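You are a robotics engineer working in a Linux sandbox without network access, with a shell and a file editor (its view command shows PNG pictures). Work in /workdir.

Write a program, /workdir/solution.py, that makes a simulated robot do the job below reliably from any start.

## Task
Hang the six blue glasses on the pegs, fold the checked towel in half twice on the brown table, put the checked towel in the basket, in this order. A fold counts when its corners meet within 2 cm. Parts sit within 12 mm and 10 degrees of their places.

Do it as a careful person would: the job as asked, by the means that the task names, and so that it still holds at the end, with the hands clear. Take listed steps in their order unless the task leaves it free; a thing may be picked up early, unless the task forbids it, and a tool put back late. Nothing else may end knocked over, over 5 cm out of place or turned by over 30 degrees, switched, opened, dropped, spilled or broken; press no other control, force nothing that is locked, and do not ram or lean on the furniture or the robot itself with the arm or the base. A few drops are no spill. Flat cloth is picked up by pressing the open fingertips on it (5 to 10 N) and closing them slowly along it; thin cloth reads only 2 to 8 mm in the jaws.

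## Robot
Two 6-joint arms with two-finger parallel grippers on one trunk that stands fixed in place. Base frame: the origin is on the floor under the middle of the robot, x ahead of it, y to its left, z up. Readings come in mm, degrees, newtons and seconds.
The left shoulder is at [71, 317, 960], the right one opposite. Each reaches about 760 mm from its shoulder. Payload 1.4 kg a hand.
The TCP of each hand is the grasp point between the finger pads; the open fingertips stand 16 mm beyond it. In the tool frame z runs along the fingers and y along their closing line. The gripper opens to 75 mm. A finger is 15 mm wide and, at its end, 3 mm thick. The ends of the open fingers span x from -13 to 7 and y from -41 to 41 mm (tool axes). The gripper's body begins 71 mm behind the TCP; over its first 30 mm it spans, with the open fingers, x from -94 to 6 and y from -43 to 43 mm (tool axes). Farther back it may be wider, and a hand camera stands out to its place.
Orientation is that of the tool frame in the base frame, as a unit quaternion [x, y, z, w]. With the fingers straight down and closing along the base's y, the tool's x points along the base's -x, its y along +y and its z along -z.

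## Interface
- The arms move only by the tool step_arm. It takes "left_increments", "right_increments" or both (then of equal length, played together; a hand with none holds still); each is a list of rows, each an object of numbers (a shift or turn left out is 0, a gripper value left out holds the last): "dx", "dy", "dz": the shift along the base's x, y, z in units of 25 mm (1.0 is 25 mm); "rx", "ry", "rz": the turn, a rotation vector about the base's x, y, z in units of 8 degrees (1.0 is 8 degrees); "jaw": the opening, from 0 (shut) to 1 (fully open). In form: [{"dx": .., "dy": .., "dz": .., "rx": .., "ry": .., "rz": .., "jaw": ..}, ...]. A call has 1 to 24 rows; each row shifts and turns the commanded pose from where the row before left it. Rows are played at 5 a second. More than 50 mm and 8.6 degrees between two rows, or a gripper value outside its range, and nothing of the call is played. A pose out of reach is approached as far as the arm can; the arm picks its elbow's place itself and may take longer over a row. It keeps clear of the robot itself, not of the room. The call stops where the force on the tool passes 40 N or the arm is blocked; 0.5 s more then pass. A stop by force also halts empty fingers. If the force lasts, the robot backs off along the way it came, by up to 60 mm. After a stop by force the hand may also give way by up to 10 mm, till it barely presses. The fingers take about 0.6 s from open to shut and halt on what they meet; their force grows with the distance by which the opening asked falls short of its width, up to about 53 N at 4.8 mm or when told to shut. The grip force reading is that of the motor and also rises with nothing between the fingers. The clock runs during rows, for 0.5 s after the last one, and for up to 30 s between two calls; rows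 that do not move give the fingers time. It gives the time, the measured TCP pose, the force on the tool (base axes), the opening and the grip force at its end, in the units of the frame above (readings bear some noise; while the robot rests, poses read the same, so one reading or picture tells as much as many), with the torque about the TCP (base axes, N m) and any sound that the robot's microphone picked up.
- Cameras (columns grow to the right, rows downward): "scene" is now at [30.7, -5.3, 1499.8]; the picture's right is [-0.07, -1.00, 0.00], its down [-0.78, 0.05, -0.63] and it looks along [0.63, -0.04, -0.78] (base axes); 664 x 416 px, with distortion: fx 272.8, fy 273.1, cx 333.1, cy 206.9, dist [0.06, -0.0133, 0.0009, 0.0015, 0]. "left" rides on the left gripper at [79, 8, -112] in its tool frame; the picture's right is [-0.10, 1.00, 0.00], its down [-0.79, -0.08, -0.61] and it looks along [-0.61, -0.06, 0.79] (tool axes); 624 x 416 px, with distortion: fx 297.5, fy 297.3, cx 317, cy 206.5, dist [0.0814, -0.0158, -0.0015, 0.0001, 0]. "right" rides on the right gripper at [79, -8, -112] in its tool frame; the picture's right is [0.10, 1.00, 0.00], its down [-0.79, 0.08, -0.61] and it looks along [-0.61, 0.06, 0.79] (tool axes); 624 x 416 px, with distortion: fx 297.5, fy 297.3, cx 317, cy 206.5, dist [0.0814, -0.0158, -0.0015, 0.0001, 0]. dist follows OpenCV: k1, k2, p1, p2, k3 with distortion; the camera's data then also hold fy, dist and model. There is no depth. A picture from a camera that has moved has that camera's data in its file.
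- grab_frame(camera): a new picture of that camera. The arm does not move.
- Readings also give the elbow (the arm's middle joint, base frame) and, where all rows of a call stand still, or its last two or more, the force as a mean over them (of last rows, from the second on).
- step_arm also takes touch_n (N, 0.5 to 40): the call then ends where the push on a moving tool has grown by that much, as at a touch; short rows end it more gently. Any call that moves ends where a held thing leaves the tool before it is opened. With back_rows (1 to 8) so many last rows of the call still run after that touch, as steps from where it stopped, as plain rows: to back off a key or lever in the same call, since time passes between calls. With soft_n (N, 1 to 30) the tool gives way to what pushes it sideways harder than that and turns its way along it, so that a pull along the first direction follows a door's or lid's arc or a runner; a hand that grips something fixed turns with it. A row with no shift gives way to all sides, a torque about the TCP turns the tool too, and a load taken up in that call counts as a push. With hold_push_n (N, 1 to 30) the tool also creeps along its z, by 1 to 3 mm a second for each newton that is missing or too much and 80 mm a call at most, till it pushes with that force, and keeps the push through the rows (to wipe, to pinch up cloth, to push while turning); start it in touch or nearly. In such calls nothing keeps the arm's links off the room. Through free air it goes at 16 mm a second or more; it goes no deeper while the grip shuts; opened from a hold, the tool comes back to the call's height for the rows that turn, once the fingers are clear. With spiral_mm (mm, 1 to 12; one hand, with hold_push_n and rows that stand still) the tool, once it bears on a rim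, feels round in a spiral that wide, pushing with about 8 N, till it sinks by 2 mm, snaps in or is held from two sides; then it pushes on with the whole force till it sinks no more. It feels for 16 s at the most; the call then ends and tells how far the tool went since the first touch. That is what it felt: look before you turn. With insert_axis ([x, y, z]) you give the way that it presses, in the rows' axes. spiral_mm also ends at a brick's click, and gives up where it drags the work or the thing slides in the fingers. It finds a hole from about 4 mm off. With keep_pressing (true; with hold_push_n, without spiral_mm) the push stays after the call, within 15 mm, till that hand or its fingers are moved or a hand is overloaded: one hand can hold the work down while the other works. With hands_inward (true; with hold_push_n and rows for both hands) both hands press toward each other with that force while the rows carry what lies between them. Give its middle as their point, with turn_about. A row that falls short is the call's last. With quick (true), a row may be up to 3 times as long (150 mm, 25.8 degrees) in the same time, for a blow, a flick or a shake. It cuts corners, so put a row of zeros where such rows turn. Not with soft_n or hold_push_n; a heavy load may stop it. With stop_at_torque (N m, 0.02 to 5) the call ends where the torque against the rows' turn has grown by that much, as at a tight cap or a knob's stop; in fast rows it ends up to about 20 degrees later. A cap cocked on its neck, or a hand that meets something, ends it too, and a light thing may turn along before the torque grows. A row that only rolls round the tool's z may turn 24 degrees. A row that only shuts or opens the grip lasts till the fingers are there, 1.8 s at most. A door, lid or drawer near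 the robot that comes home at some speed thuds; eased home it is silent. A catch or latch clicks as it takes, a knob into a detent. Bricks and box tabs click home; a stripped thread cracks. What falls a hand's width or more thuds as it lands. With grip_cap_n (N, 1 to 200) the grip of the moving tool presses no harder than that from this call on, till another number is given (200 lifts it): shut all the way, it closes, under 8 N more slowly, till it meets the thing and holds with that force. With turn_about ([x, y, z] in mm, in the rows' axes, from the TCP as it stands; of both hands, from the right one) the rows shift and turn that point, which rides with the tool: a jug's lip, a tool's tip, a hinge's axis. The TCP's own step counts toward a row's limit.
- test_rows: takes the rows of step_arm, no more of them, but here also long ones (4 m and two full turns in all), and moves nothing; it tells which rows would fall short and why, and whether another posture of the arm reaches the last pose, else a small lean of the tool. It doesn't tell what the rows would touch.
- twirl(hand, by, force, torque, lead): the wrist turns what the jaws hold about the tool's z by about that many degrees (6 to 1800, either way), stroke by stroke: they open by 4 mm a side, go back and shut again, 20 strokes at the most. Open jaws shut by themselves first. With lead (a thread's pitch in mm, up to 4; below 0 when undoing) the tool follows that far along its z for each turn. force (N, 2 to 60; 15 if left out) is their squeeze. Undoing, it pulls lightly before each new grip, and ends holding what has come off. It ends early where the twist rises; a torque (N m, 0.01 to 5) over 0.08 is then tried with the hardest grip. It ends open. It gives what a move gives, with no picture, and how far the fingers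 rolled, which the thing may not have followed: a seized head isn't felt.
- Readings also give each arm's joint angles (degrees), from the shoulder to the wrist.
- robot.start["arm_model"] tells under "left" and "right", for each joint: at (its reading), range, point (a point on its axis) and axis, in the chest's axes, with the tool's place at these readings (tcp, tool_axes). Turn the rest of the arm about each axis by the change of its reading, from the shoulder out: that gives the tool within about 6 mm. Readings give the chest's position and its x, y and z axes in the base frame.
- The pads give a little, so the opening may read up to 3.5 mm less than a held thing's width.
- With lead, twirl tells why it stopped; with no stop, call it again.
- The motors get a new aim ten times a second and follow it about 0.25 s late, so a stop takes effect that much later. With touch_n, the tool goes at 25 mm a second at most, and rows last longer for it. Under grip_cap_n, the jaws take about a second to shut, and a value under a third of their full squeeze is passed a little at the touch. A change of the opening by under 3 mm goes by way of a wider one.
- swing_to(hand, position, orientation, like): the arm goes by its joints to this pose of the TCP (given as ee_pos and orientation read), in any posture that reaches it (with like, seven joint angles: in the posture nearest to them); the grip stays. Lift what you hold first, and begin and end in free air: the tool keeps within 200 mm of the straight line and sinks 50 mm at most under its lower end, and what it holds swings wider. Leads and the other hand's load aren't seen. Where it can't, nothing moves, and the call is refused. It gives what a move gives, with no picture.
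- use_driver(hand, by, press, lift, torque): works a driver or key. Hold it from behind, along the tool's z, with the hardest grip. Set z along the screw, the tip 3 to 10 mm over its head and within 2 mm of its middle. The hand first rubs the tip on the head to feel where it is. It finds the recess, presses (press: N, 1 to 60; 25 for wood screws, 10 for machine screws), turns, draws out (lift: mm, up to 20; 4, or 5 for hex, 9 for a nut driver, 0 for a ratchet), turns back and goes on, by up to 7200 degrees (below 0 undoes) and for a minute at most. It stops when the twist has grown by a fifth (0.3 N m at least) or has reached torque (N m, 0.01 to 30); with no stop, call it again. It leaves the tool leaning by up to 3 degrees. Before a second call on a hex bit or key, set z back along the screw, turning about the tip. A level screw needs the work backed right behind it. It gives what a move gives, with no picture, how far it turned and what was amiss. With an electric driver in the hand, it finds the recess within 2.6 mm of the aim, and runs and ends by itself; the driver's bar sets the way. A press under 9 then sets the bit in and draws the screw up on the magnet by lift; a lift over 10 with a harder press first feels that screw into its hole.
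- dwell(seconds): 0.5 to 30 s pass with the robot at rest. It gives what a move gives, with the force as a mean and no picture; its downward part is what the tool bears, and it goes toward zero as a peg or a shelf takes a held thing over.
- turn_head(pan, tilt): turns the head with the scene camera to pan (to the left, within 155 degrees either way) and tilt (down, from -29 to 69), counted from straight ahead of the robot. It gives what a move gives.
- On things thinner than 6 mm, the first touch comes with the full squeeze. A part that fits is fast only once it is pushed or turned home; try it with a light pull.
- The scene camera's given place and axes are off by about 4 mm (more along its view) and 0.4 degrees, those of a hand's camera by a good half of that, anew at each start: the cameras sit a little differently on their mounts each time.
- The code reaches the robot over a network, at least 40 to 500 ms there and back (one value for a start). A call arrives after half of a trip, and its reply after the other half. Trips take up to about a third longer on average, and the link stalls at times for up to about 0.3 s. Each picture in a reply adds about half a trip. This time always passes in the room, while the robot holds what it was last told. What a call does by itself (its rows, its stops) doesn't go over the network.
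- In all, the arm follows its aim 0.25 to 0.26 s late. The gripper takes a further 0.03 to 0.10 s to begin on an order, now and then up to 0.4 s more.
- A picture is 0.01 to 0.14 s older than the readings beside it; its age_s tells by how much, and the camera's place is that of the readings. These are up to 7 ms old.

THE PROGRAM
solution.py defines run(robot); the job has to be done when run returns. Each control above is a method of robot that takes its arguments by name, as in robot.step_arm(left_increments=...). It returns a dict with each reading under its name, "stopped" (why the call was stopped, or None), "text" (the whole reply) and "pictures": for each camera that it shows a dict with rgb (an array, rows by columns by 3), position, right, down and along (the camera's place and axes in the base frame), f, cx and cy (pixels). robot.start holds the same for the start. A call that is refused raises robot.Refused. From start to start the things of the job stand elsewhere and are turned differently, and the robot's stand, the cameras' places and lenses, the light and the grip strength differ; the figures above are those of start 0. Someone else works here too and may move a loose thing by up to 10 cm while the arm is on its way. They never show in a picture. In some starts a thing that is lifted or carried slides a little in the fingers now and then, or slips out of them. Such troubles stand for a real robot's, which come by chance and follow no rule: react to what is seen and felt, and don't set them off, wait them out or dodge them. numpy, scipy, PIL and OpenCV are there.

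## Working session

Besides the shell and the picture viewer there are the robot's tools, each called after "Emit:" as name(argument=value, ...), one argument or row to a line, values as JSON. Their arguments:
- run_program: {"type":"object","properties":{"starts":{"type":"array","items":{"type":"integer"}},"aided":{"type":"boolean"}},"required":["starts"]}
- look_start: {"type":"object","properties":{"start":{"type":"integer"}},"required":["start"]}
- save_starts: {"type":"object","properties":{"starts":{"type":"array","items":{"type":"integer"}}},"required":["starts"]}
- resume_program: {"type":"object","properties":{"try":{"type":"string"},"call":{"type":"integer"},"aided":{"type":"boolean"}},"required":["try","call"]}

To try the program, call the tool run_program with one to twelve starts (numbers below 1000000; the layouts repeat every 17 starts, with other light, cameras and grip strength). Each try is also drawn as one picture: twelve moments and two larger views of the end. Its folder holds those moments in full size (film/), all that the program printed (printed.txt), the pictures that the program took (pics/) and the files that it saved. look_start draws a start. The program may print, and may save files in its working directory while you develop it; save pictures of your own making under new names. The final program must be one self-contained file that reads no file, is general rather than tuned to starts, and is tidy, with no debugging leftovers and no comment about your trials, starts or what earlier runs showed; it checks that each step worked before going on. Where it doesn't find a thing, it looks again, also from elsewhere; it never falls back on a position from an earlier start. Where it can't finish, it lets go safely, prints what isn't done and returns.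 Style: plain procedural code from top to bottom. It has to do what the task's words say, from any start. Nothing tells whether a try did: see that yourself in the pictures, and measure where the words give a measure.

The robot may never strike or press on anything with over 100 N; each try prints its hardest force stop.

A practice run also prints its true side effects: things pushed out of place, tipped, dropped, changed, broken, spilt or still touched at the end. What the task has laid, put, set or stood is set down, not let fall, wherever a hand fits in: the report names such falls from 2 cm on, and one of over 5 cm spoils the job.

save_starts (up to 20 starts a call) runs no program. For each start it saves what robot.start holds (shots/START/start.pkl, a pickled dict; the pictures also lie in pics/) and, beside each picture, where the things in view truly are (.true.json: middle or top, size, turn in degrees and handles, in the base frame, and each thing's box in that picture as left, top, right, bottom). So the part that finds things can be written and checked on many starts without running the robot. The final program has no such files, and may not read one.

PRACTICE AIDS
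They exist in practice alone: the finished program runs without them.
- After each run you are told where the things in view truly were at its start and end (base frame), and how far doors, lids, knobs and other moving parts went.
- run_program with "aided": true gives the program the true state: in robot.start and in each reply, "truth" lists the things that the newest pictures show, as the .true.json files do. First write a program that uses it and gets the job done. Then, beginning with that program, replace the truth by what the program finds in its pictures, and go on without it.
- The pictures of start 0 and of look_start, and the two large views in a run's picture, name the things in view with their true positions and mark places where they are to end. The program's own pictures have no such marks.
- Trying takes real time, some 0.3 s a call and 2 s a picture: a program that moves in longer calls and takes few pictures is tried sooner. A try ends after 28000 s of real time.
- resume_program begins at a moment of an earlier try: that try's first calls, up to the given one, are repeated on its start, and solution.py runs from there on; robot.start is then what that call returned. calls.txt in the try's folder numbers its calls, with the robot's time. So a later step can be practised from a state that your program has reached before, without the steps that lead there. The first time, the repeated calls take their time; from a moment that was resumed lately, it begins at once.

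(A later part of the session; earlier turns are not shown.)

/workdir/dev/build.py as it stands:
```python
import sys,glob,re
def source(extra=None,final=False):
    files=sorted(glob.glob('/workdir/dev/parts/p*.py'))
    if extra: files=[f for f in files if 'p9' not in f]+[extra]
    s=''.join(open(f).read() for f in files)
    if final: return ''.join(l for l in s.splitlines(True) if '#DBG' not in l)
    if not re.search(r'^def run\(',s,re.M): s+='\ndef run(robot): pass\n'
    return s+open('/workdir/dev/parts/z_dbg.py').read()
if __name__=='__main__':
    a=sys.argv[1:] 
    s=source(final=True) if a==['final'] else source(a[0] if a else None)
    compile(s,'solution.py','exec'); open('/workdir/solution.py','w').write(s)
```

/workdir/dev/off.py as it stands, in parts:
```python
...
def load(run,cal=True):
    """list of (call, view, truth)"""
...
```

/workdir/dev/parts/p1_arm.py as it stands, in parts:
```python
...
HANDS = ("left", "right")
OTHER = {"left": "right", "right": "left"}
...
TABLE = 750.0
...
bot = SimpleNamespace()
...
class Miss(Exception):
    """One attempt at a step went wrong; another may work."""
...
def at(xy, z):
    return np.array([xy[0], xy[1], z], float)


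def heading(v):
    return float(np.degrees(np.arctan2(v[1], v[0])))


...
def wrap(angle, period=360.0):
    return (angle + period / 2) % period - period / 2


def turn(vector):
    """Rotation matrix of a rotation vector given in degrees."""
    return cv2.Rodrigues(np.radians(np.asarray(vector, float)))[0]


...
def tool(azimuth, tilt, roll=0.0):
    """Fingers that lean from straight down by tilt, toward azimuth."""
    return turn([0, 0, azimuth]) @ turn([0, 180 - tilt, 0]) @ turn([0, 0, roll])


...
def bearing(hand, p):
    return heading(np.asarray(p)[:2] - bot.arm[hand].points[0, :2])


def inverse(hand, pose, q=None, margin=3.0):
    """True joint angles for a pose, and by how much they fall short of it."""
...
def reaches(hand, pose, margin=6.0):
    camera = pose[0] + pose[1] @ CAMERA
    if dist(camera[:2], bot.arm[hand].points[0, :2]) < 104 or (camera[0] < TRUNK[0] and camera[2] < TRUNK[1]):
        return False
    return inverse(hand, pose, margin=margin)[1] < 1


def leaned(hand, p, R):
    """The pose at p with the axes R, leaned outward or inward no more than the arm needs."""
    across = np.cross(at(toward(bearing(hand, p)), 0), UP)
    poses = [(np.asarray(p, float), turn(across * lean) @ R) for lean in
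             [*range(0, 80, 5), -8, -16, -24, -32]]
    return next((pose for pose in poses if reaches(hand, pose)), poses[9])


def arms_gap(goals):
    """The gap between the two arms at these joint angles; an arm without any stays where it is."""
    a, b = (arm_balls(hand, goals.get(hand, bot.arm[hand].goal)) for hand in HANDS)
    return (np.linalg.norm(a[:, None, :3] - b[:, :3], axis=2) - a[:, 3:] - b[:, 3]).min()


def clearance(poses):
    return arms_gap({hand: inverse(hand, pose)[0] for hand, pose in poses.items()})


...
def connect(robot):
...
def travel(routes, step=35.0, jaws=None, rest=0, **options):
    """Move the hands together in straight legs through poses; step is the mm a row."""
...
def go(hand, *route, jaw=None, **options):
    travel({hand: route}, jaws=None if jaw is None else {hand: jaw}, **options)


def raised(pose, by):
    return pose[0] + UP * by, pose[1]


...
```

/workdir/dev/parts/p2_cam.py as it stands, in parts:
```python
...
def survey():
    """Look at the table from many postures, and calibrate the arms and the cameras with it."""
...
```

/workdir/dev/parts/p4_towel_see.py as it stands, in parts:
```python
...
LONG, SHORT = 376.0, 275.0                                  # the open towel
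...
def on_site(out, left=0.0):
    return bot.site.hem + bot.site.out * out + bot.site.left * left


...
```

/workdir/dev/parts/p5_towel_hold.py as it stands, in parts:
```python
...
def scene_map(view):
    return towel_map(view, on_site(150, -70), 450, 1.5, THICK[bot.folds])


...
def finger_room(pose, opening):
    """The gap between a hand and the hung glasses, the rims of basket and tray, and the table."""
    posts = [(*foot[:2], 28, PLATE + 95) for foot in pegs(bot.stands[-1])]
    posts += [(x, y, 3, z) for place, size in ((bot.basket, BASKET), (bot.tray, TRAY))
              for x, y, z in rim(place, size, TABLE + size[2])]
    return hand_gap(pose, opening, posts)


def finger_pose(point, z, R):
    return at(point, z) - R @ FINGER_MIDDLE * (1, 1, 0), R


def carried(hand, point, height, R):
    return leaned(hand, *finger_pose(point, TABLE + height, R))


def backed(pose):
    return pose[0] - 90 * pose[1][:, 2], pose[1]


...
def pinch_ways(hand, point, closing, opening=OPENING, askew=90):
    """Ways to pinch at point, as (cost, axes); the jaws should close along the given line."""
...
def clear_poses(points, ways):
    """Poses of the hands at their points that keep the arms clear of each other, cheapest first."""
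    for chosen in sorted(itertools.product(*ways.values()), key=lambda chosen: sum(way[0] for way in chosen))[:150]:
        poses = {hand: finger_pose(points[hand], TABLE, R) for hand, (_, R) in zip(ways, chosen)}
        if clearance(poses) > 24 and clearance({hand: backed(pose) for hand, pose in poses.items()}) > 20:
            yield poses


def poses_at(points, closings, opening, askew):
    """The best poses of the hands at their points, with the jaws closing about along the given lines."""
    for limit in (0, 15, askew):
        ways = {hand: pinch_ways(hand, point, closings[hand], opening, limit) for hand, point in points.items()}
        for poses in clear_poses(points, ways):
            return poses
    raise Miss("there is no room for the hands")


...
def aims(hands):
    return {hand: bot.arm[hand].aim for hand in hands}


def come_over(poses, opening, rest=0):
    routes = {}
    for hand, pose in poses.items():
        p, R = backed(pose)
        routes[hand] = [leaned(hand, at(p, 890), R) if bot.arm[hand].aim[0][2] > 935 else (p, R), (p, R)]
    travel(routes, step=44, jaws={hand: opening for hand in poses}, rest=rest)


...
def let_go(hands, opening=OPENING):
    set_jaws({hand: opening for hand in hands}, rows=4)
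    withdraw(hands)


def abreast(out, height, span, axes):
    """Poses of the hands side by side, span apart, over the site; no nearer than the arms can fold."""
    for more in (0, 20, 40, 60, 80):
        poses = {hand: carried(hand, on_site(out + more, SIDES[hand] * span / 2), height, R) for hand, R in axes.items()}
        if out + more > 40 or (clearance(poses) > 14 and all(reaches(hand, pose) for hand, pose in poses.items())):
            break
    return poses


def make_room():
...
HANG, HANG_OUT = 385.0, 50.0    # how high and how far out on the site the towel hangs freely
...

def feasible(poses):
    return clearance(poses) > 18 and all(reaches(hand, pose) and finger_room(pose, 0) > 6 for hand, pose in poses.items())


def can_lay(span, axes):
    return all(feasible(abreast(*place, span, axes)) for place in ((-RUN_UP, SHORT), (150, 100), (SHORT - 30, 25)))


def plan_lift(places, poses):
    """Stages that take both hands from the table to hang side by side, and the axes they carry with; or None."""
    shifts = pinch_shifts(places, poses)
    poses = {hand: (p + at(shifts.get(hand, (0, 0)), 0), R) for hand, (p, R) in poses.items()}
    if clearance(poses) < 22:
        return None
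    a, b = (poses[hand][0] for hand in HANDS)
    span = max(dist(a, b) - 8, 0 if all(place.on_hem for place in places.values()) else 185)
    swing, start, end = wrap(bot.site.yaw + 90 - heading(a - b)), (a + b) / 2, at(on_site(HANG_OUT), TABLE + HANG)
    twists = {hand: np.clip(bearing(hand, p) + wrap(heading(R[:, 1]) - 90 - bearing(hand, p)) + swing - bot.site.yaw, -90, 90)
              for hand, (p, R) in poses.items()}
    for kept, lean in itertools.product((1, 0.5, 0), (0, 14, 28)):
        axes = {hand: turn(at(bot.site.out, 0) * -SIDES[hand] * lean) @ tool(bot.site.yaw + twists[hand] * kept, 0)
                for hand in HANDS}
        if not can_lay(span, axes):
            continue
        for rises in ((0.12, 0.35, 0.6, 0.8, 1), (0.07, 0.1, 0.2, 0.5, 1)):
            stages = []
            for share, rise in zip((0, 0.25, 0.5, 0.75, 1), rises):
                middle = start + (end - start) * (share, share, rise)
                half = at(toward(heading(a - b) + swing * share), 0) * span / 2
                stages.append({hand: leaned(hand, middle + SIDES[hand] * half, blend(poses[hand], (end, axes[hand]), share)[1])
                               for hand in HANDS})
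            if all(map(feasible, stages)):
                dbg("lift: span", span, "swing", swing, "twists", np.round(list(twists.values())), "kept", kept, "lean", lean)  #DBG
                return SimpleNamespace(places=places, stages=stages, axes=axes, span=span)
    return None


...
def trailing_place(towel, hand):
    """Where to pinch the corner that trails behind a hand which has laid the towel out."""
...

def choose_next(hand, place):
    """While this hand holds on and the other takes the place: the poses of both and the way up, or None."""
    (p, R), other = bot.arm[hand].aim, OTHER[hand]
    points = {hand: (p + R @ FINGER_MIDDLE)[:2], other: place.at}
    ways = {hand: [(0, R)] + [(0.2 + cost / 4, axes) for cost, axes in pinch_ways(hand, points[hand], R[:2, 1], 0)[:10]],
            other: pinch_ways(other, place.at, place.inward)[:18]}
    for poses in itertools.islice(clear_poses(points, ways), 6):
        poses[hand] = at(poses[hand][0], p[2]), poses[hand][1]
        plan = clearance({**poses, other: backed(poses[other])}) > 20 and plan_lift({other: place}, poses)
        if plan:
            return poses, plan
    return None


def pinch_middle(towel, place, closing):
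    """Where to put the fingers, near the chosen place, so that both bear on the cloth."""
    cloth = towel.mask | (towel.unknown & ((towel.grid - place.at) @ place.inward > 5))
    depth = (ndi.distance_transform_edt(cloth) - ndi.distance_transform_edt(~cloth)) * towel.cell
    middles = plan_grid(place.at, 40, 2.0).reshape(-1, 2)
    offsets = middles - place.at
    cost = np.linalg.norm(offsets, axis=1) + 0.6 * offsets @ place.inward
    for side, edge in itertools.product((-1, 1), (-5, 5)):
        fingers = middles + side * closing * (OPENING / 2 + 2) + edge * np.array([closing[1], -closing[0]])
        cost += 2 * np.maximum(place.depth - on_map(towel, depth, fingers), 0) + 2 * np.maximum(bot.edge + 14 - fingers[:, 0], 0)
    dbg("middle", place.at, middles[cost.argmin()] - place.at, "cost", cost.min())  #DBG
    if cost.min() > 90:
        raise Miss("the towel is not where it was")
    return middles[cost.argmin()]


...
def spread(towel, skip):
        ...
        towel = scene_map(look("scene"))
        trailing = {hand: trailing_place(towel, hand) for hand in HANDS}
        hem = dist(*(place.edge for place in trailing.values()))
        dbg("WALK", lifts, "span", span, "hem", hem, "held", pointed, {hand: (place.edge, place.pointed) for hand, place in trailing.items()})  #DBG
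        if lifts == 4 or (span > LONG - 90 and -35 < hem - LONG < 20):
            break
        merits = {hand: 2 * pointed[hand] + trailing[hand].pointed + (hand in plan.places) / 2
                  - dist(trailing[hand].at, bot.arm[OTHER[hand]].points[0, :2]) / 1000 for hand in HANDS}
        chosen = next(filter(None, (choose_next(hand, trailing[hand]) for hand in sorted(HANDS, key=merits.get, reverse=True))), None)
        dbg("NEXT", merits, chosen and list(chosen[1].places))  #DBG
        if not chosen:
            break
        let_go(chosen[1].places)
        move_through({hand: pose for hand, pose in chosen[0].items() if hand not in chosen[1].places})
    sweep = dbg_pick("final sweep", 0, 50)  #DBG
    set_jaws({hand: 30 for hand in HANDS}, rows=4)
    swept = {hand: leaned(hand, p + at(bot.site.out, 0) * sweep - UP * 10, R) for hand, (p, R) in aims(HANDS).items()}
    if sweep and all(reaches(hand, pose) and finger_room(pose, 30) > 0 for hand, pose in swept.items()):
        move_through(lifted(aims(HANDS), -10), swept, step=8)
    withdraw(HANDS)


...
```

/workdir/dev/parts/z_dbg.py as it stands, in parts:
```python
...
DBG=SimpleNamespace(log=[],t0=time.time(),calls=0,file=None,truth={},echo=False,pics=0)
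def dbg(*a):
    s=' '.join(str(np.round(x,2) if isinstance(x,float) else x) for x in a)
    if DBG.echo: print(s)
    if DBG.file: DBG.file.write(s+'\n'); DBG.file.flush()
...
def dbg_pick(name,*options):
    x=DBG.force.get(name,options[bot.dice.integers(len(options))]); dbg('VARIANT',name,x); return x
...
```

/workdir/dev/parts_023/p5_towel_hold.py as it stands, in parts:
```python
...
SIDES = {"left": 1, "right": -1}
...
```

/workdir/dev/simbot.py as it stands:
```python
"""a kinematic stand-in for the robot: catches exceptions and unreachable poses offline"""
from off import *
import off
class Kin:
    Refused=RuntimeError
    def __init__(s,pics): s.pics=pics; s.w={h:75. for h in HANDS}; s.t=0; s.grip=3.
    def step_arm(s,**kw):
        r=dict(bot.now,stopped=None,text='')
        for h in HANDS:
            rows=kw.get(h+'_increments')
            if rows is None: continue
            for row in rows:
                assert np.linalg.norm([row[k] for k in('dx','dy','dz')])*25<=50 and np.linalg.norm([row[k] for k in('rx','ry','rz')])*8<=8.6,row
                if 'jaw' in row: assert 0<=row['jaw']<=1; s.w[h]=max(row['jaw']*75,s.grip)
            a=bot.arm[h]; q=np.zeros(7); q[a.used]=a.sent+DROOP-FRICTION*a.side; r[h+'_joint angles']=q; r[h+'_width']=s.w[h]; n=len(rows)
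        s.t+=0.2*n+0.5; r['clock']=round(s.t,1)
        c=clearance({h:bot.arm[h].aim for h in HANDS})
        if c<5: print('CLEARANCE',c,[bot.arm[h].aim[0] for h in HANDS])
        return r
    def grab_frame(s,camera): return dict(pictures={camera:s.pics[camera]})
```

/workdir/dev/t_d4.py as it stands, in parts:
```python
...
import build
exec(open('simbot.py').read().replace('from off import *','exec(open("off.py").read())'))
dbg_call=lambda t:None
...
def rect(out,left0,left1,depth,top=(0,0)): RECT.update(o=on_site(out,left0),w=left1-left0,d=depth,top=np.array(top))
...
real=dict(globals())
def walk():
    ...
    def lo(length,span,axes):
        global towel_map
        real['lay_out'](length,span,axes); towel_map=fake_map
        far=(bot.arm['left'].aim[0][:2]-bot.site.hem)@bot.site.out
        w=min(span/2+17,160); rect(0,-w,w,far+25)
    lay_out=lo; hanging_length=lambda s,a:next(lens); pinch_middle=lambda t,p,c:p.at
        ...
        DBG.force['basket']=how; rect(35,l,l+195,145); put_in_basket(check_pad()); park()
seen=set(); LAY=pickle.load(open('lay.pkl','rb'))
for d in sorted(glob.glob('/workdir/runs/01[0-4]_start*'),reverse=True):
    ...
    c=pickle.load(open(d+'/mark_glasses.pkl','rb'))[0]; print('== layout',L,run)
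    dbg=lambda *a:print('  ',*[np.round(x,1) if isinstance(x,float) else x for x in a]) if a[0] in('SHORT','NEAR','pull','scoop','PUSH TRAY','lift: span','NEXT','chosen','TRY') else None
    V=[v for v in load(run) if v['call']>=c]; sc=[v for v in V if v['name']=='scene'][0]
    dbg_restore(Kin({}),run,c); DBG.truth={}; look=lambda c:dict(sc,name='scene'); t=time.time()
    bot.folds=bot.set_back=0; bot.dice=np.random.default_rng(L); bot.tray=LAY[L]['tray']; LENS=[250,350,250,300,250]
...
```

```bash
cd /workdir/dev; python3 - <<'E'
p='parts/p5_towel_hold.py'; s=open(p).read()
s=s.replace('''def come_over(poses, opening, rest=0):
    routes = {}
    for hand, pose in poses.items():
        p, R = backed(pose)
        routes[hand] = [leaned(hand, at(p, 890), R) if bot.arm[hand].aim[0][2] > 935 else (p, R), (p, R)]
    travel(routes, step=44, jaws={hand: opening for hand in poses}, rest=rest)
''','''def azimuth_of(hand, pose):
    """How far a hand is turned about the vertical, counted the way round that its wrist can go."""
    ahead = bearing(hand, pose[0])
    return ahead + wrap(heading(pose[1][:, 1]) - 90 - ahead)


def come_over(poses, opening, rest=0):
    routes = {}
    for hand, pose in poses.items():
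        (p, R), now = backed(pose), bot.arm[hand].aim
        turned = turn([0, 0, (azimuth_of(hand, now) - azimuth_of(hand, (p, R))) / 3]) @ R
        routes[hand] = [leaned(hand, at(p, 890) if now[0][2] > 935 else (now[0] + 2 * p) / 3, turned), (p, R)]
    travel(routes, step=44, jaws={hand: opening for hand in poses}, rest=rest)
''')
s=s.replace('''    twists = {hand: np.clip(bearing(hand, p) + wrap(heading(R[:, 1]) - 90 - bearing(hand, p)) + swing - bot.site.yaw, -90, 90)
              for hand, (p, R) in poses.items()}
''','''    twists = {hand: np.clip(azimuth_of(hand, pose) + swing - bot.site.yaw, -90, 90) for hand, pose in poses.items()}
''')
s=s.replace('''    ways = {hand: [(0, R)] + [(0.2 + cost / 4, axes) for cost, axes in pinch_ways(hand, points[hand], R[:2, 1], 0)[:10]],
            other: pinch_ways(other, place.at, place.inward)[:18]}
    for poses in itertools.islice(clear_poses(points, ways), 6):
        poses[hand] = at(poses[hand][0], p[2]), poses[hand][1]
        plan = clearance({**poses, other: backed(poses[other])}) > 20 and plan_lift({other: place}, poses)
        if plan:
''','''    turned = [(0.2 + cost / 4, axes) for cost, axes in pinch_ways(hand, points[hand], R[:2, 1], 0)
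              if abs(azimuth_of(hand, (p, axes)) - azimuth_of(hand, (p, R))) < 100]
    ways = {hand: [(0, R)] + turned[:10], other: pinch_ways(other, place.at, place.inward)[:18]}
    for poses in itertools.islice(clear_poses(points, ways), 8):
        poses[hand] = at(poses[hand][0], p[2]), poses[hand][1]
        gap = min(clearance({**poses, other: pose}) for pose in (backed(poses[other]), raised(poses[other], 45)))
        plan = gap > 20 and plan_lift({other: place}, poses)
        if plan:
''')
s=s.replace('''    raise Miss("there is no room for the hands")
''','''    dbg("NOROOM", points, {hand: len(way) for hand, way in ways.items()}, bot.tray, bot.basket)  #DBG
    raise Miss("there is no room for the hands")
''')
open(p,'w').write(s)
E
sed -i "s/'PUSH TRAY','lift/'PUSH TRAY','NOROOM','OFFSETS','lift/" t_d4.py
(OMP_NUM_THREADS=1 python3 t_d4.py walk 14 11 9 16 > /tmp/w1.txt 2>&1 &  OMP_NUM_THREADS=1 python3 t_d4.py folds 4 7 8 11 > /tmp/f1.txt 2>&1; wait); grep -v "lift:\|chosen" /tmp/w1.txt | sed 's/np.float64//g; s/\([0-9]\.[0-9]\)[0-9]*/\1/g' | tr '\n' ' ' | sed 's/== /\n/g; s/  */ /g' | cut -c1-520;  cat /tmp/f1.txt
```

```text
layout 16 014_start135 PUSH TRAY 19.7 -89.2 TRY left askew 0.0 tilt 0.0 TRY right askew 0.0 tilt 5.0 NEXT {'left': (3.0), 'right': (1.0)} ['right'] TRY right askew 15.0 tilt 22.0 NEXT {'left': (2.5), 'right': 3.0} ['right'] TRY right askew -15.0 tilt 0.0 NEXT {'left': (2.5), 'right': 2.9} ['right'] TRY right askew 30.0 tilt 22.0 NEXT {'left': (2.5), 'right': 3.0} ['right'] TRY right askew -15.0 tilt 0.0 cpu 14.3 robot 202 
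layout 14 014_start133 TRY left askew 0.0 tilt 0.0 TRY right askew 0.0 tilt 0.0 NEXT {'left': (3.0), 'right': (1.0)} ['right'] TRY right askew 15.0 tilt 22.0 NEXT {'left': (2.5), 'right': 3.0} ['right'] TRY right askew 0.0 tilt 0.0 NEXT {'left': (2.5), 'right': 2.9} ['left'] TRY left askew -15.0 tilt 22.0 NEXT {'left': 3.0, 'right': 2.5} ['right'] TRY right askew 15.0 tilt 22.0 cpu 11.0 robot 187 
layout 11 014_start130 PUSH TRAY 21.3 85.7 TRY left askew 0.0 tilt 0.0 TRY right askew 0.0 tilt 15.0 NEXT {'left': (2.9), 'right': (1.1)} ['left'] TRY left askew 0.0 tilt 22.0 NEXT {'left': 2.8, 'right': (0.6)} ['left'] TRY left askew 0.0 tilt 0.0 NEXT {'left': 2.8, 'right': (0.6)} ['right'] TRY right askew 60.0 tilt 38.0 NEXT {'left': 2.4, 'right': 3.1} ['left'] TRY left askew 0.0 tilt 22.0 cpu 16.0 robot 198 
layout 9 013_start111 PUSH TRAY 28 -93.2 TRY left askew 0.0 tilt 0.0 TRY right askew 0.0 tilt 0.0 NEXT {'left': (2.9), 'right': (1.0)} ['left'] TRY left askew 0.0 tilt 22.0 NEXT {'left': 2.9, 'right': (0.5)} ['left'] TRY left askew 0.0 tilt 22.0 NEXT {'left': 2.9, 'right': (0.5)} ['left'] TRY left askew -15.0 tilt 22.0 NEXT {'left': 2.9, 'right': (0.5)} ['left'] TRY left askew 0.0 tilt 22.0 cpu 18.7 robot 197 
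== layout 11 014_start130
   PUSH TRAY 21.3 85.7
   OFFSETS {'left': array([-0.5, -0. ]), 'right': array([-0.5,  0. ])}
   scoop left az 0.0 tilt 0.0 
   pull 72.9 gap 22.1
   scoop right az 0.0 tilt 5.0 
   scoop right az 15.0 tilt 45.0 
cpu 6.0 robot 195
== layout 7 014_start126
   NOROOM {'left': array([381.5, 311.5]), 'right': array([381.5, -20. ])} {'left': 0, 'right': 38} [454.4 360.   -0.1] [ 530.1 -402.9   -3.8]
MISS there is no room for the hands ['<module>', 'folds', 'true_up', 'r2', 'rub', 'poses_at']
cpu 2.9 robot 56
== layout 4 014_start123
   NOROOM {'left': array([381.5, 311.5]), 'right': array([381.5, -20. ])} {'left': 0, 'right': 38} [393.1 291.7  -6.8] [ 427.8 -406.7    1.7]
MISS there is no room for the hands ['<module>', 'folds', 'true_up', 'r2', 'rub', 'poses_at']
cpu 3.1 robot 57
== layout 8 013_start110
   OFFSETS {'left': array([-0.5, -0. ]), 'right': array([-0.5,  0. ])}
   scoop left az 0.0 tilt 0.0 
   pull 51.6 gap 43.4
   scoop right az 0.0 tilt 0.0 
   scoop right az 0.0 tilt 38.0 
cpu 5.7 robot 180
```

```bash
cd /workdir/dev; python3 - <<'E'
p='parts/p5_towel_hold.py'; s=open(p).read()
s=s.replace('''    """Poses of the hands side by side, span apart, over the site; no nearer than the arms can fold."""
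    for more in (0, 20, 40, 60, 80):
        poses = {hand: carried(hand, on_site(out + more, SIDES[hand] * span / 2), height, R) for hand, R in axes.items()}
''','''    """Poses of the hands side by side, span apart, over the site; no nearer than the arms can fold.

    A narrow span keeps toward the robot's middle, where both hands can reach."""
    room = np.clip((LONG - 60 - span) * 0.8, 0, 55)
    left = np.clip(-bot.site.hem[1], -room, room)
    for more in (0, 20, 40, 60, 80):
        poses = {hand: carried(hand, on_site(out + more, left + SIDES[hand] * span / 2), height, R) for hand, R in axes.items()}
''')
s=s.replace('''    swing, start, end = wrap(bot.site.yaw + 90 - heading(a - b)), (a + b) / 2, at(on_site(HANG_OUT), TABLE + HANG)
''','''    swing, start = wrap(bot.site.yaw + 90 - heading(a - b)), (a + b) / 2
''')
s=s.replace('''        if not can_lay(span, axes):
            continue
''','''        if not can_lay(span, axes):
            continue
        end = sum(p for p, _ in abreast(HANG_OUT, HANG, span, axes).values()) / 2
''')
open(p,'w').write(s)
s=open('t_d4.py').read()
s=s.replace("w=min(span/2+17,160); rect(0,-w,w,far+25)","w=min(span/2+17,160); m=(sum(a[0][:2] for a in aims(HANDS).values())/2-bot.site.hem)@bot.site.left; rect(0,m-w,m+w,far+25)")
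s=s.replace("DBG.truth={};","DBG.truth={}; DBG.memo={};")
open('t_d4.py','w').write(s)
E
(OMP_NUM_THREADS=1 python3 t_d4.py walk 14 11 9 16 1 8 > /tmp/w1.txt 2>&1 &  OMP_NUM_THREADS=1 python3 t_d4.py walk 15 10 5 0 3 12 > /tmp/f1.txt 2>&1; wait); cat /tmp/w1.txt /tmp/f1.txt | grep -v "lift:\|chosen"  | sed 's/np.float64//g; s/\([0-9]\.[0-9]\)[0-9]*/\1/g' | tr '\n' ' ' | sed 's/== /\n/g; s/  */ /g' | cut -c1-520;  python3 t_d4.py folds 4 7
```

```text
layout 16 014_start135 PUSH TRAY 19.7 -89.2 TRY left askew 0.0 tilt 0.0 TRY right askew 0.0 tilt 5.0 NEXT {'left': (3.0), 'right': (1.0)} ['right'] TRY right askew 15.0 tilt 22.0 NEXT {'left': (2.5), 'right': 3.0} ['right'] TRY right askew 0.0 tilt 0.0 NEXT {'left': (2.5), 'right': 2.9} ['right'] TRY right askew 15.0 tilt 22.0 NEXT {'left': (2.5), 'right': 3.0} ['right'] TRY right askew -15.0 tilt 0.0 cpu 14.2 robot 203 
layout 14 014_start133 TRY left askew 0.0 tilt 0.0 TRY right askew 0.0 tilt 0.0 NEXT {'left': (3.0), 'right': (1.0)} ['right'] TRY right askew 15.0 tilt 22.0 NEXT {'left': (2.5), 'right': 3.0} ['left'] TRY left askew -15.0 tilt 22.0 NEXT {'left': 2.9, 'right': 2.4} None cpu 9.3 robot 114 
layout 11 014_start130 PUSH TRAY 21.3 85.7 TRY left askew 0.0 tilt 0.0 TRY right askew 0.0 tilt 15.0 NEXT {'left': (2.9), 'right': (1.1)} ['right'] TRY right askew 60.0 tilt 38.0 NEXT {'left': (2.4), 'right': 3.0} ['left'] TRY left askew 0.0 tilt 22.0 NEXT {'left': 2.8, 'right': 2.6} ['right'] TRY right askew 60.0 tilt 38.0 NEXT {'left': 2.4, 'right': 3.0} ['left'] TRY left askew 0.0 tilt 0.0 cpu 10.8 robot 206 
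layout 1 014_start120 TRY left askew 0.0 tilt 0.0 TRY right askew 0.0 tilt 10.0 NEXT {'left': (3.0), 'right': (1.0)} ['left'] TRY left askew -30.0 tilt 22.0 NEXT {'left': 2.9, 'right': (0.5)} ['left'] TRY left askew 0.0 tilt 0.0 NEXT {'left': 2.9, 'right': (0.5)} ['right'] TRY right askew 30.0 tilt 30.0 NEXT {'left': 2.4, 'right': 3.0} ['left'] TRY left askew -15.0 tilt 22.0 cpu 13.5 robot 189 
layout 9 013_start111 PUSH TRAY 28 -93.2 TRY left askew 0.0 tilt 0.0 TRY right askew 0.0 tilt 0.0 NEXT {'left': (3.0), 'right': (1.0)} None cpu 5.0 robot 57 
layout 8 013_start110 TRY left askew 0.0 tilt 0.0 TRY right askew 0.0 tilt 15.0 NEXT {'left': (2.9), 'right': (1.0)} ['left'] TRY left askew 0.0 tilt 22.0 NEXT {'left': 2.9, 'right': (0.5)} ['left'] TRY left askew 15.0 tilt 0.0 NEXT {'left': 2.9, 'right': (0.5)} ['left'] TRY left askew 0.0 tilt 22.0 NEXT {'left': 2.9, 'right': (0.5)} ['left'] TRY left askew 0.0 tilt 22.0 cpu 16.5 robot 187 
layout 12 014_start131 TRY left askew 0.0 tilt 0.0 TRY right askew 0.0 tilt 0.0 NEXT {'left': (3.0), 'right': (1.0)} None cpu 4.7 robot 41 
layout 0 014_start119 TRY left askew 0.0 tilt 5.0 TRY right askew 0.0 tilt 30.0 NEXT {'left': (2.9), 'right': (1.0)} ['right'] TRY right askew 30.0 tilt 38.0 NEXT {'left': (2.4), 'right': 3.0} ['left'] TRY left askew 0.0 tilt 22.0 NEXT {'left': 2.9, 'right': 2.5} ['right'] TRY right askew 30.0 tilt 30.0 NEXT {'left': 2.4, 'right': 3.0} ['left'] TRY left askew 0.0 tilt 22.0 cpu 11.2 robot 194 
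layout 10 011_start78 PUSH TRAY 28 -85.9 TRY left askew 0.0 tilt 5.0 TRY right askew 0.0 tilt 15.0 NEXT {'left': (3.0), 'right': (1.0)} ['right'] TRY right askew 30.0 tilt 22.0 NEXT {'left': (2.4), 'right': 2.9} ['left'] TRY left askew -30.0 tilt 38.0 NEXT {'left': 2.9, 'right': 2.4} ['left'] TRY left askew -45.0 tilt 38.0 NEXT {'left': 2.9, 'right': 2.4} ['right'] TRY right askew 15.0 tilt 22.0 cpu 13.3 robot 206 
layout 15 010_start66 PUSH TRAY 28 -85.6 TRY left askew 0.0 tilt 5.0 TRY right askew 0.0 tilt 22.0 NEXT {'left': (3.0), 'right': (1.0)} ['right'] TRY right askew 45.0 tilt 38.0 NEXT {'left': (2.5), 'right': 3.0} ['left'] TRY left askew -15.0 tilt 22.0 NEXT {'left': 2.9, 'right': 2.5} ['right'] TRY right askew 45.0 tilt 38.0 NEXT {'left': 2.5, 'right': 3.0} ['left'] TRY left askew 15.0 tilt 5.0 cpu 11.2 robot 209 
layout 5 010_start56 TRY left askew 0.0 tilt 0.0 TRY right askew 0.0 tilt 30.0 NEXT {'left': (3.0), 'right': (1.0)} ['right'] TRY right askew 30.0 tilt 38.0 NEXT {'left': (2.4), 'right': 3.0} ['left'] TRY left askew -15.0 tilt 22.0 NEXT {'left': 2.9, 'right': 2.5} ['left'] TRY left askew -30.0 tilt 38.0 NEXT {'left': 2.9, 'right': 2.5} ['right'] TRY right askew 30.0 tilt 38.0 cpu 12.6 robot 193 
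layout 3 010_start54 TRY left askew 0.0 tilt 0.0 TRY right askew 0.0 tilt 30.0 NEXT {'left': (2.9), 'right': (1.0)} ['right'] TRY right askew 30.0 tilt 38.0 NEXT {'left': (2.4), 'right': 3.0} ['left'] TRY left askew -30.0 tilt 38.0 NEXT {'left': 2.9, 'right': 2.5} ['right'] TRY right askew 15.0 tilt 30.0 NEXT {'left': 2.4, 'right': 3.0} ['left'] TRY left askew -30.0 tilt 22.0 cpu 10.2 robot 192 
== layout 7 014_start126
   OFFSETS {'left': array([-0.5, -0. ]), 'right': array([-0.5,  0. ])}
   scoop left az 0.0 tilt 0.0 
   pull 80.0 gap 57.5
   SHORT left [ 445. -150.  770.] 8.7
   SHORT left [ 445. -150.  860.] 10.0
   scoop right az 0.0 tilt 0.0 
   scoop right az 0.0 tilt 15.0 
cpu 5.0 robot 182
== layout 4 014_start123
   OFFSETS {'left': array([-0.5, -0. ]), 'right': array([-0.5,  0. ])}
   scoop left az 0.0 tilt 0.0 
   pull 124.0 gap 23.5
   scoop right az 0.0 tilt 0.0 
   scoop right az 0.0 tilt 10.0 
cpu 5.0 robot 183
```

```bash
cd /workdir/dev; cat > t_d5.py <<'E'
src=open('t_d4.py').read()
a=src.index('seen=set()')
exec(src[:a])
import collections
def choose_next(hand,place):
    global feasible
    why=collections.Counter(); f0=real['feasible']
    def f(poses):
        ok=f0(poses)
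        if not ok:
            c=clearance(poses); why[('z',round(poses['left'][0][2]-750,-1),'x',round((poses['left'][0][0]+poses['right'][0][0])/2,-1),'clear' if c<=18 else 'reach' if not all(reaches(h,p) for h,p in poses.items()) else 'room')]+=1
        return ok
    feasible=f; r=real['choose_next'](hand,place); feasible=f0
    (p,R),other=bot.arm[hand].aim,OTHER[hand]
    pts={hand:p[:2],other:place.at}; w={hand:[(0,R)],other:pinch_ways(other,place.at,place.inward)[:18]}
    print('   keep',hand,p,round(azimuth_of(hand,(p,R))),'take',place.at,'OK' if r else 'FAIL',len(w[other]),len(list(clear_poses(pts,w))),'' if r else [(k[1],k[3],k[4],n) for k,n in why.items()])
    return r
exec(src[a:].replace("if a[0] in('SHORT'","if 0 and a[0] in('SHORT'"))
E
(OMP_NUM_THREADS=1 python3 t_d5.py walk 12 9 8 > /tmp/w1.txt 2>&1 &  OMP_NUM_THREADS=1 python3 t_d5.py walk 1 14 16 > /tmp/f1.txt 2>&1; wait); cat /tmp/w1.txt /tmp/f1.txt | sed 's/np.float64//g' | cut -c1-330
```

```text
== layout 12 014_start131
   keep left [547.6  89.8 772. ] 26 take [326.5  76.5] FAIL 18 4 []
   keep right [547. -92. 772.] -4 take [326.5 -79. ] FAIL 18 4 []
cpu 4.9 robot 41
== layout 9 013_start111
   keep left [547.7  89.7 772. ] 27 take [326.5  76.5] FAIL 18 4 []
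   keep right [547.  -92.1 772. ] -3 take [326.5 -79. ] FAIL 18 4 []
cpu 5.3 robot 57
== layout 8 013_start110
   keep left [547.6 149.  772. ] 25 take [326.5 136. ] FAIL 18 3 []
   keep right [547.1 -32.7 772. ] -6 take [326.5 -19.5] OK 18 6 
   keep left [617.6 172.9 772. ] -41 take [326.5 158.5] FAIL 18 3 []
   keep right [617.8 -46.5 772. ] -43 take [326.5 -31.5] OK 18 12 
   keep left [548.2 239.5 772. ] -37 take [326.5 224.5] FAIL 11 5 []
   keep right [548.8 -48.1 772. ] -44 take [326.5 -33. ] OK 18 6 
   keep left [598.6 173.8 772. ] -42 take [326.5 158.5] FAIL 18 3 []
   keep right [598.8 -47.4 772. ] -43 take [326.5 -33. ] OK 18 9 
cpu 20.2 robot 187
== layout 16 014_start135
   keep left [550.7  89.6 772. ] 28 take [329.5  76.5] OK 18 5 
   keep right [ 656.  -115.5  772. ] 88 take [ 329.5 -100. ] FAIL 18 4 []
   keep left [656.  103.8 772. ] 91 take [329.5  88.5] OK 18 17 
   keep right [ 555.7 -178.8  772. ] 87 take [ 329.5 -143.5] FAIL 18 1 []
   keep left [556.  146.8 772. ] 90 take [329.5 112.5] OK 18 5 
   keep right [ 606.  -119.5  772. ] 89 take [ 329.5 -104.5] FAIL 18 4 []
   keep left [606.  107.9 772. ] 90 take [329.5  93. ] OK 18 18 
cpu 15.9 robot 203
== layout 14 014_start133
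   keep left [547.5  90.1 772. ] 23 take [326.5  77. ] OK 18 5 
   keep right [ 619.  -115.4  772. ] 89 take [ 326.5 -101. ] OK 18 2 
   keep left [553.  149.1 772. ] -90 take [326.5 134. ] FAIL 18 0 []
   keep right [ 548.5 -139.1  772. ] -42 take [ 326.5 -123.5] FAIL 18 1 []
cpu 9.5 robot 114
== layout 1 014_start120
   keep left [547.5 125.1 772. ] 23 take [326.5 112. ] FAIL 18 3 []
   keep right [547.  -56.9 772. ] -5 take [326.5 -43.5] OK 18 5 
   keep left [631.  148.3 772. ] -89 take [326.5 133. ] FAIL 18 1 []
   keep right [630.9 -66.7 772. ] -90 take [326.5 -52.5] OK 18 17 
   keep left [548.7 235.8 772. ] -44 take [326.5 212.5] OK 11 4 
   keep right [603.  -80.3 772. ] 89 take [326.5 -64.5] OK 18 0 
cpu 15.2 robot 189
```

```bash
cd /workdir/dev; python3 - <<'E'
p='parts/p5_towel_hold.py'; s=open(p).read()
a=s.index('def choose_next('); b=s.index('def pinch_middle(')
s=s[:a]+'''def choose_next(hand, place):
    """While this hand holds on and the other takes the place: the poses of both and the way up, or None.

    The holding hand may turn, and go aside round that place, to make room."""
    (p, R), other, holds_on = bot.arm[hand].aim, OTHER[hand], []
    for aside, spin in itertools.product((0, 12, 24, 36), (0, 45, -45, 90, -90)):
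        point = at(place.at, p[2] + aside) + turn([0, 0, SIDES[hand] * aside]) @ at(p[:2] - place.at, 0) * (1 - aside / 600)
        azimuth = azimuth_of(hand, (p, R)) + spin
        pose = leaned(hand, point, tool(azimuth, 0))
        if abs(azimuth - bearing(hand, point)) < 115 and reaches(hand, pose) and finger_room(pose, 0) > 8:
            holds_on.append((aside / 40 + abs(spin) / 250, pose, inverse(hand, pose)[0]))
    takes = []
    for cost, axes in pinch_ways(other, place.at, place.inward)[:20]:
        pose = finger_pose(place.at, TABLE, axes)
        takes.append((cost, pose, [inverse(other, stage)[0] for stage in (pose, raised(pose, 45), backed(pose))]))
    clear = ({hand: held, other: taken} for (_, held, q), (_, taken, stages) in
             sorted(itertools.product(holds_on, takes), key=lambda two: two[0][0] + two[1][0])
             if all(arms_gap({hand: q, other: stage}) > 23 for stage in stages))
    for poses in itertools.islice(clear, 8):
        plan = plan_lift({other: place}, poses)
        if plan:
            dbg("held moves", poses[hand][0] - p)  #DBG
            return poses, plan
    return None


'''+s[b:]
s=s.replace('''    if clearance(poses) < 22:
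        return None
''','''    if clearance(poses) < 20:
        return None
''')
open(p,'w').write(s)
E
sed -i "s/'PUSH TRAY','NOROOM'/'PUSH TRAY','held moves','NOROOM'/" t_d4.py
(OMP_NUM_THREADS=1 python3 t_d4.py walk 14 11 9 16 1 8 2 4 6 > /tmp/w1.txt 2>&1 &  OMP_NUM_THREADS=1 python3 t_d4.py walk 15 10 5 0 3 12 7 13 > /tmp/f1.txt 2>&1; wait); cat /tmp/w1.txt /tmp/f1.txt | grep -v "lift:\|chosen"  | sed 's/np.float64//g; s/\([0-9]\.[0-9]\)[0-9]*/\1/g; s/askew//; s/tilt//; s/held moves//; s/NEXT//; s/TRY//' | tr -d "'{}()" | tr '\n' ' ' | sed 's/== /\n/g; s/  */ /g; s/left/L/g; s/right/R/g; s/\.0//g' | cut -c1-520
```

```text
layout 16 014_start135 PUSH TRAY 19.7 -89.2 L 0 0 R 0 5 [0. 0. 0.] L: 3, R: 1 [R] R 15 22 [-16.7 -65.9 12. ] L: 2.5, R: 3 [L] L -15 22 [-40.7 84.4 24. ] L: 2.9, R: 2.4 [R] R 15 22 [-15.2 -55.2 12. ] L: 2.5, R: 3 [L] L -15 22 cpu 9.4 robot 205 
layout 14 014_start133 L 0 0 R 0 0 [0. 0. 0.] L: 3, R: 1 [R] R 15 22 [ -41.6 -112.4 24. ] L: 2.5, R: 3 [L] L -15 22 [-35. 85.7 24. ] L: 2.9, R: 2.4 [R] R 30 22 [-15.4 -55.5 12. ] L: 2.5, R: 3 [L] L -15 22 cpu 9.3 robot 186 
layout 11 014_start130 PUSH TRAY 21.3 85.7 L 0 0 R 0 15 [-32.3 84.6 24. ] L: 2.9, R: 1.1 [R] R 15 15 [0. 0. 0.] L: 2.4, R: 3 [L] L -15 10 [-36. 84.1 24. ] L: 2.8, R: 2.6 [R] R 60 38 [0. 0. 0.] L: 2.4, R: 3 [L] L -15 22 cpu 10.8 robot 209 
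layout 6 014_start125 L 0 10 R 0 15 [-11.7 44.5 12. ] L: 3, R: 1 [R] R 15 22 [-14.7 -57.6 12. ] L: 2.5, R: 2.9 [L] L -15 22 [-62.7 121.5 36. ] L: 2.9, R: 2.4 [R] R 15 22 [ -40.5 -104.9 24. ] L: 2.4, R: 2.9 [L] L -15 22 cpu 11.2 robot 191 
layout 4 014_start123 L 0 0 R 0 0 [0. 0. 0.] L: 3, R: 1 [R] R 15 22 [0. 0. 0.] L: 2.5, R: 3 [L] L -15 22 [-15.8 44.8 12. ] L: 3, R: 2.4 [R] R 15 22 [ -40.4 -105.8 24. ] L: 2.5, R: 3 [L] L -15 22 cpu 10.5 robot 191 
layout 2 014_start121 L 0 0 R 0 0 [0. 0. 0.] L: 3, R: 1 [R] R 15 22 [ -42.4 -114.8 24. ] L: 2.5, R: 3 [L] L -15 22 [-35.6 85.5 24. ] L: 2.9, R: 2.4 [R] R 30 22 [-15.4 -55.5 12. ] L: 2.5, R: 3 [L] L -15 22 cpu 10.2 robot 190 
layout 1 014_start120 L 0 0 R 0 10 [-11.8 44.5 12. ] L: 3, R: 1 [R] R 15 22 [0. 0. 0.] L: 2.5, R: 3 [L] L -15 22 [-37. 85.6 24. ] L: 2.9, R: 2.5 [R] R 45 30 [-15.3 -55.6 12. ] L: 2.4, R: 3 [L] L 0 22 cpu 10.6 robot 195 
layout 9 013_start111 PUSH TRAY 28 -93.2 L 0 0 R 0 0 [0. 0. 0.] L: 3, R: 1 [R] R 15 22 [-14.3 -54.7 12. ] L: 2.5, R: 3 [L] L -30 15 [-33.9 86.5 24. ] L: 2.9, R: 2.5 [R] R 30 22 [ -40.8 -103.7 24. ] L: 2.5, R: 3 [L] L -30 22 cpu 11 robot 212 
layout 8 013_start110 L 0 0 R 0 15 [-11.8 44.5 12. ] L: 2.9, R: 1 [R] R 15 22 [-15.3 -59.6 12. ] L: 2.4, R: 3 [L] L -15 22 [-65.6 120.2 36. ] L: 2.9, R: 2.5 [R] R 30 30 [-15.4 -55.3 12. ] L: 2.4, R: 3 [L] L 0 22 cpu 11 robot 191 
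layout 13 014_start132 L -15 10 R 0 10 [-11.9 44.4 12. ] L: 3, R: 1 [R] R 15 22 [-14.7 -57.6 12. ] L: 2.5, R: 2.9 [L] L -15 22 [-62.5 121.6 36. ] L: 2.9, R: 2.4 [R] R 15 22 [ -41.1 -104.8 24. ] L: 2.4, R: 2.9 [L] L -15 22 cpu 9.5 robot 192 
layout 12 014_start131 L 0 0 R 0 0 [0. 0. 0.] L: 3, R: 1 [R] R 15 22 [-15.6 -60.8 12. ] L: 2.5, R: 3 [L] L -15 22 [0. 0. 0.] L: 2.9, R: 2.4 [R] R 60 38 [-14.8 -55.7 12. ] L: 2.5, R: 3 [L] L -15 22 cpu 9.2 robot 192 
layout 7 014_start126 L 0 5 R 0 15 [-11.9 44.5 12. ] L: 3, R: 1 [R] R 15 22 [-14.9 -58.2 12. ] L: 2.5, R: 2.9 [L] L -15 22 [-62.7 121.5 36. ] L: 2.9, R: 2.4 [R] R 15 22 [ -40.5 -104.9 24. ] L: 2.5, R: 2.9 [L] L -15 22 cpu 10.6 robot 194 
layout 0 014_start119 L 0 5 R 0 30 [-11.8 44.5 12. ] L: 2.9, R: 1 [R] R 15 22 [ -77.3 -155.8 36. ] L: 2.4, R: 3 [L] L 0 5 [-34.9 84.7 24. ] L: 2.9, R: 2.5 [R] R 15 22 [ -39.4 -105.7 24. ] L: 2.4, R: 3 [L] L -15 22 cpu 10.9 robot 194 
layout 10 011_start78 PUSH TRAY 28 -85.9 L 0 5 R 0 15 [0. 0. 0.] L: 3, R: 1 [R] R 15 22 [ -64.4 -155.5 36. ] L: 2.4, R: 2.9 [L] L -15 22 [-16.4 44. 12. ] L: 2.9, R: 2.4 [R] R 15 22 [-10.4 -55.8 12. ] L: 2.4, R: 2.9 [L] L -15 22 cpu 13.2 robot 212 
layout 15 010_start66 PUSH TRAY 28 -85.6 L 0 5 R 0 22 [-11.9 44.4 12. ] L: 3, R: 1 [R] R 15 22 [ -42. -113.2 24. ] L: 2.5, R: 3 [L] L -15 22 [-64.1 120.1 36. ] L: 2.9, R: 2.5 [R] R 30 22 [ -41.5 -105.2 24. ] L: 2.4, R: 3 [L] L -15 22 cpu 10.1 robot 208 
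layout 5 010_start56 L 0 0 R 0 30 [-11.8 44.5 12. ] L: 3, R: 1 [R] R 15 22 [ -41.3 -110.8 24. ] L: 2.4, R: 3 [L] L -15 22 [0. 0. 0.] L: 2.9, R: 2.5 [R] R 30 38 [ -39.7 -106.2 24. ] L: 2.4, R: 3 [L] L -15 22 cpu 10.8 robot 196 
layout 3 010_start54 L 0 0 R 0 30 [-14.9 43.7 12. ] L: 2.9, R: 1 [R] R 15 22 [ -64.9 -157.3 36. ] L: 2.4, R: 3 [L] L 0 5 [-39.8 82.8 24. ] L: 2.9, R: 2.5 [R] R 15 22 [-10.6 -56.5 12. ] L: 2.4, R: 3 [L] L -15 22 cpu 11.6 robot 194 
```

```bash
cd /workdir/dev; python3 - <<'E'
p='parts/p5_towel_hold.py'; s=open(p).read()
a=s.index('        chosen = next(filter(None, (choose_next('); b=s.index('    sweep = dbg_pick("final sweep"')
s=s[:a]+'''        dbg("NEXT", merits)  #DBG
        chosen = change_hands(sorted(HANDS, key=merits.get, reverse=True), trailing)
        if not chosen:
            break
'''+s[b:]
s=s.replace('''def pinch_middle(''','''def change_hands(hands, trailing):
    """Keep hold with the first of these hands that allows it, and get ready to take the corner that trails behind it."""
    for hand in hands:
        chosen = choose_next(hand, trailing[hand])
        if chosen:
            let_go([OTHER[hand]])
            go(hand, chosen[0][hand], step=20, rest=2)
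            chosen = choose_next(hand, trailing_place(scene_map(look("scene")), hand))
            if not chosen:
                raise Miss("the next corner is out of reach")
            go(hand, chosen[0][hand], step=20)
            return chosen
    return None


def pinch_middle(''')
open(p,'w').write(s)
E
(OMP_NUM_THREADS=1 python3 t_d4.py walk 14 11 > /tmp/w1.txt 2>&1 &  OMP_NUM_THREADS=1 python3 t_d4.py walk 15 3 > /tmp/f1.txt 2>&1; wait); cat /tmp/w1.txt /tmp/f1.txt | grep -v "lift:\|chosen"  | sed 's/np.float64//g; s/\([0-9]\.[0-9]\)[0-9]*/\1/g; s/askew//; s/tilt//; s/held moves//; s/NEXT//; s/TRY//' | tr -d "'{}()" | tr '\n' ' ' | sed 's/== /\n/g; s/  */ /g; s/left/L/g; s/right/R/g; s/\.0//g' | cut -c1-620
cat > t_d6.py <<'E'
# the survey's moves under the guard
import build
exec(open('simbot.py').read().replace('from off import *','exec(open("off.py").read())'))
dbg_call=lambda t:None
Kin.turn_head=lambda s,**k:bot.now
look=lambda c:None; calibrate=lambda *a:False
for st in (0,3,5):
    s=pickle.load(open(f'/workdir/shots/{st}/start.pkl','rb')); k=Kin({}); k.start=s; connect(k)
    dbg_follow=lambda p,g,gaps:print(round(min(gaps)),end=' ')
    try: survey()
    except Trouble: print('ok')
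E
python3 t_d6.py
```

```text
layout 14 014_start133 L 0 0 R 0 0 L: 3, R: 1 [0. 0. 0.] [0. 0. 0.] R 15 22 L: 2.5, R: 3 [ -41.6 -112.4 24. ] [0. 0. 0.] L -15 22 L: 2.9, R: 2.4 [-35. 85.7 24. ] [0. 0. 0.] R 30 22 L: 2.5, R: 3 [-15.4 -55.5 12. ] [0. 0. 0.] L -15 22 cpu 16.4 robot 192 
layout 11 014_start130 PUSH TRAY 21.3 85.7 L 0 0 R 0 15 L: 2.9, R: 1.1 [-32.3 84.6 24. ] [0. 0. 0.] R 15 15 L: 2.4, R: 3 [0. 0. 0.] [0. 0. 0.] L 0 22 L: 2.8, R: 2.6 [-36.3 83.9 24. ] [0. 0. 0.] R 60 38 L: 2.4, R: 3 [0. 0. 0.] [0. 0. 0.] L -15 22 cpu 18.1 robot 214 
layout 15 010_start66 PUSH TRAY 28 -85.6 L 0 5 R 0 22 L: 3, R: 1 [-11.9 44.4 12. ] [0. 0. 0.] R 15 22 L: 2.5, R: 3 [ -42. -113.2 24. ] [0. 0. 0.] L -15 22 L: 2.9, R: 2.5 [-64.1 120.1 36. ] [0. 0. 0.] R 30 22 L: 2.4, R: 3 [ -41.5 -105.2 24. ] [0. 0. 0.] L -15 22 cpu 17.4 robot 214 
layout 3 010_start54 L 0 0 R 0 30 L: 2.9, R: 1 [-14.9 43.7 12. ] [0. 0. 0.] R 15 22 L: 2.4, R: 3 [ -64.9 -157.3 36. ] [0. 0. 0.] L 0 5 L: 2.9, R: 2.5 [-39.8 82.8 24. ] [0. 0. 0.] R 15 22 L: 2.4, R: 3 [-10.6 -56.5 12. ] [0. 0. 0.] L -15 22 cpu 16.1 robot 199 
277 241 239 231 231 233 233 245 225 225 244 238 238 239 239 250 231 ok
280 241 239 231 231 233 233 245 225 225 244 238 238 239 239 250 231 ok
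266 241 239 231 231 233 233 245 225 225 244 238 238 239 239 250 231 ok
```

```bash
cd /workdir/dev; python3 build.py; cp -r parts parts_026
```

```text
(no output)
```

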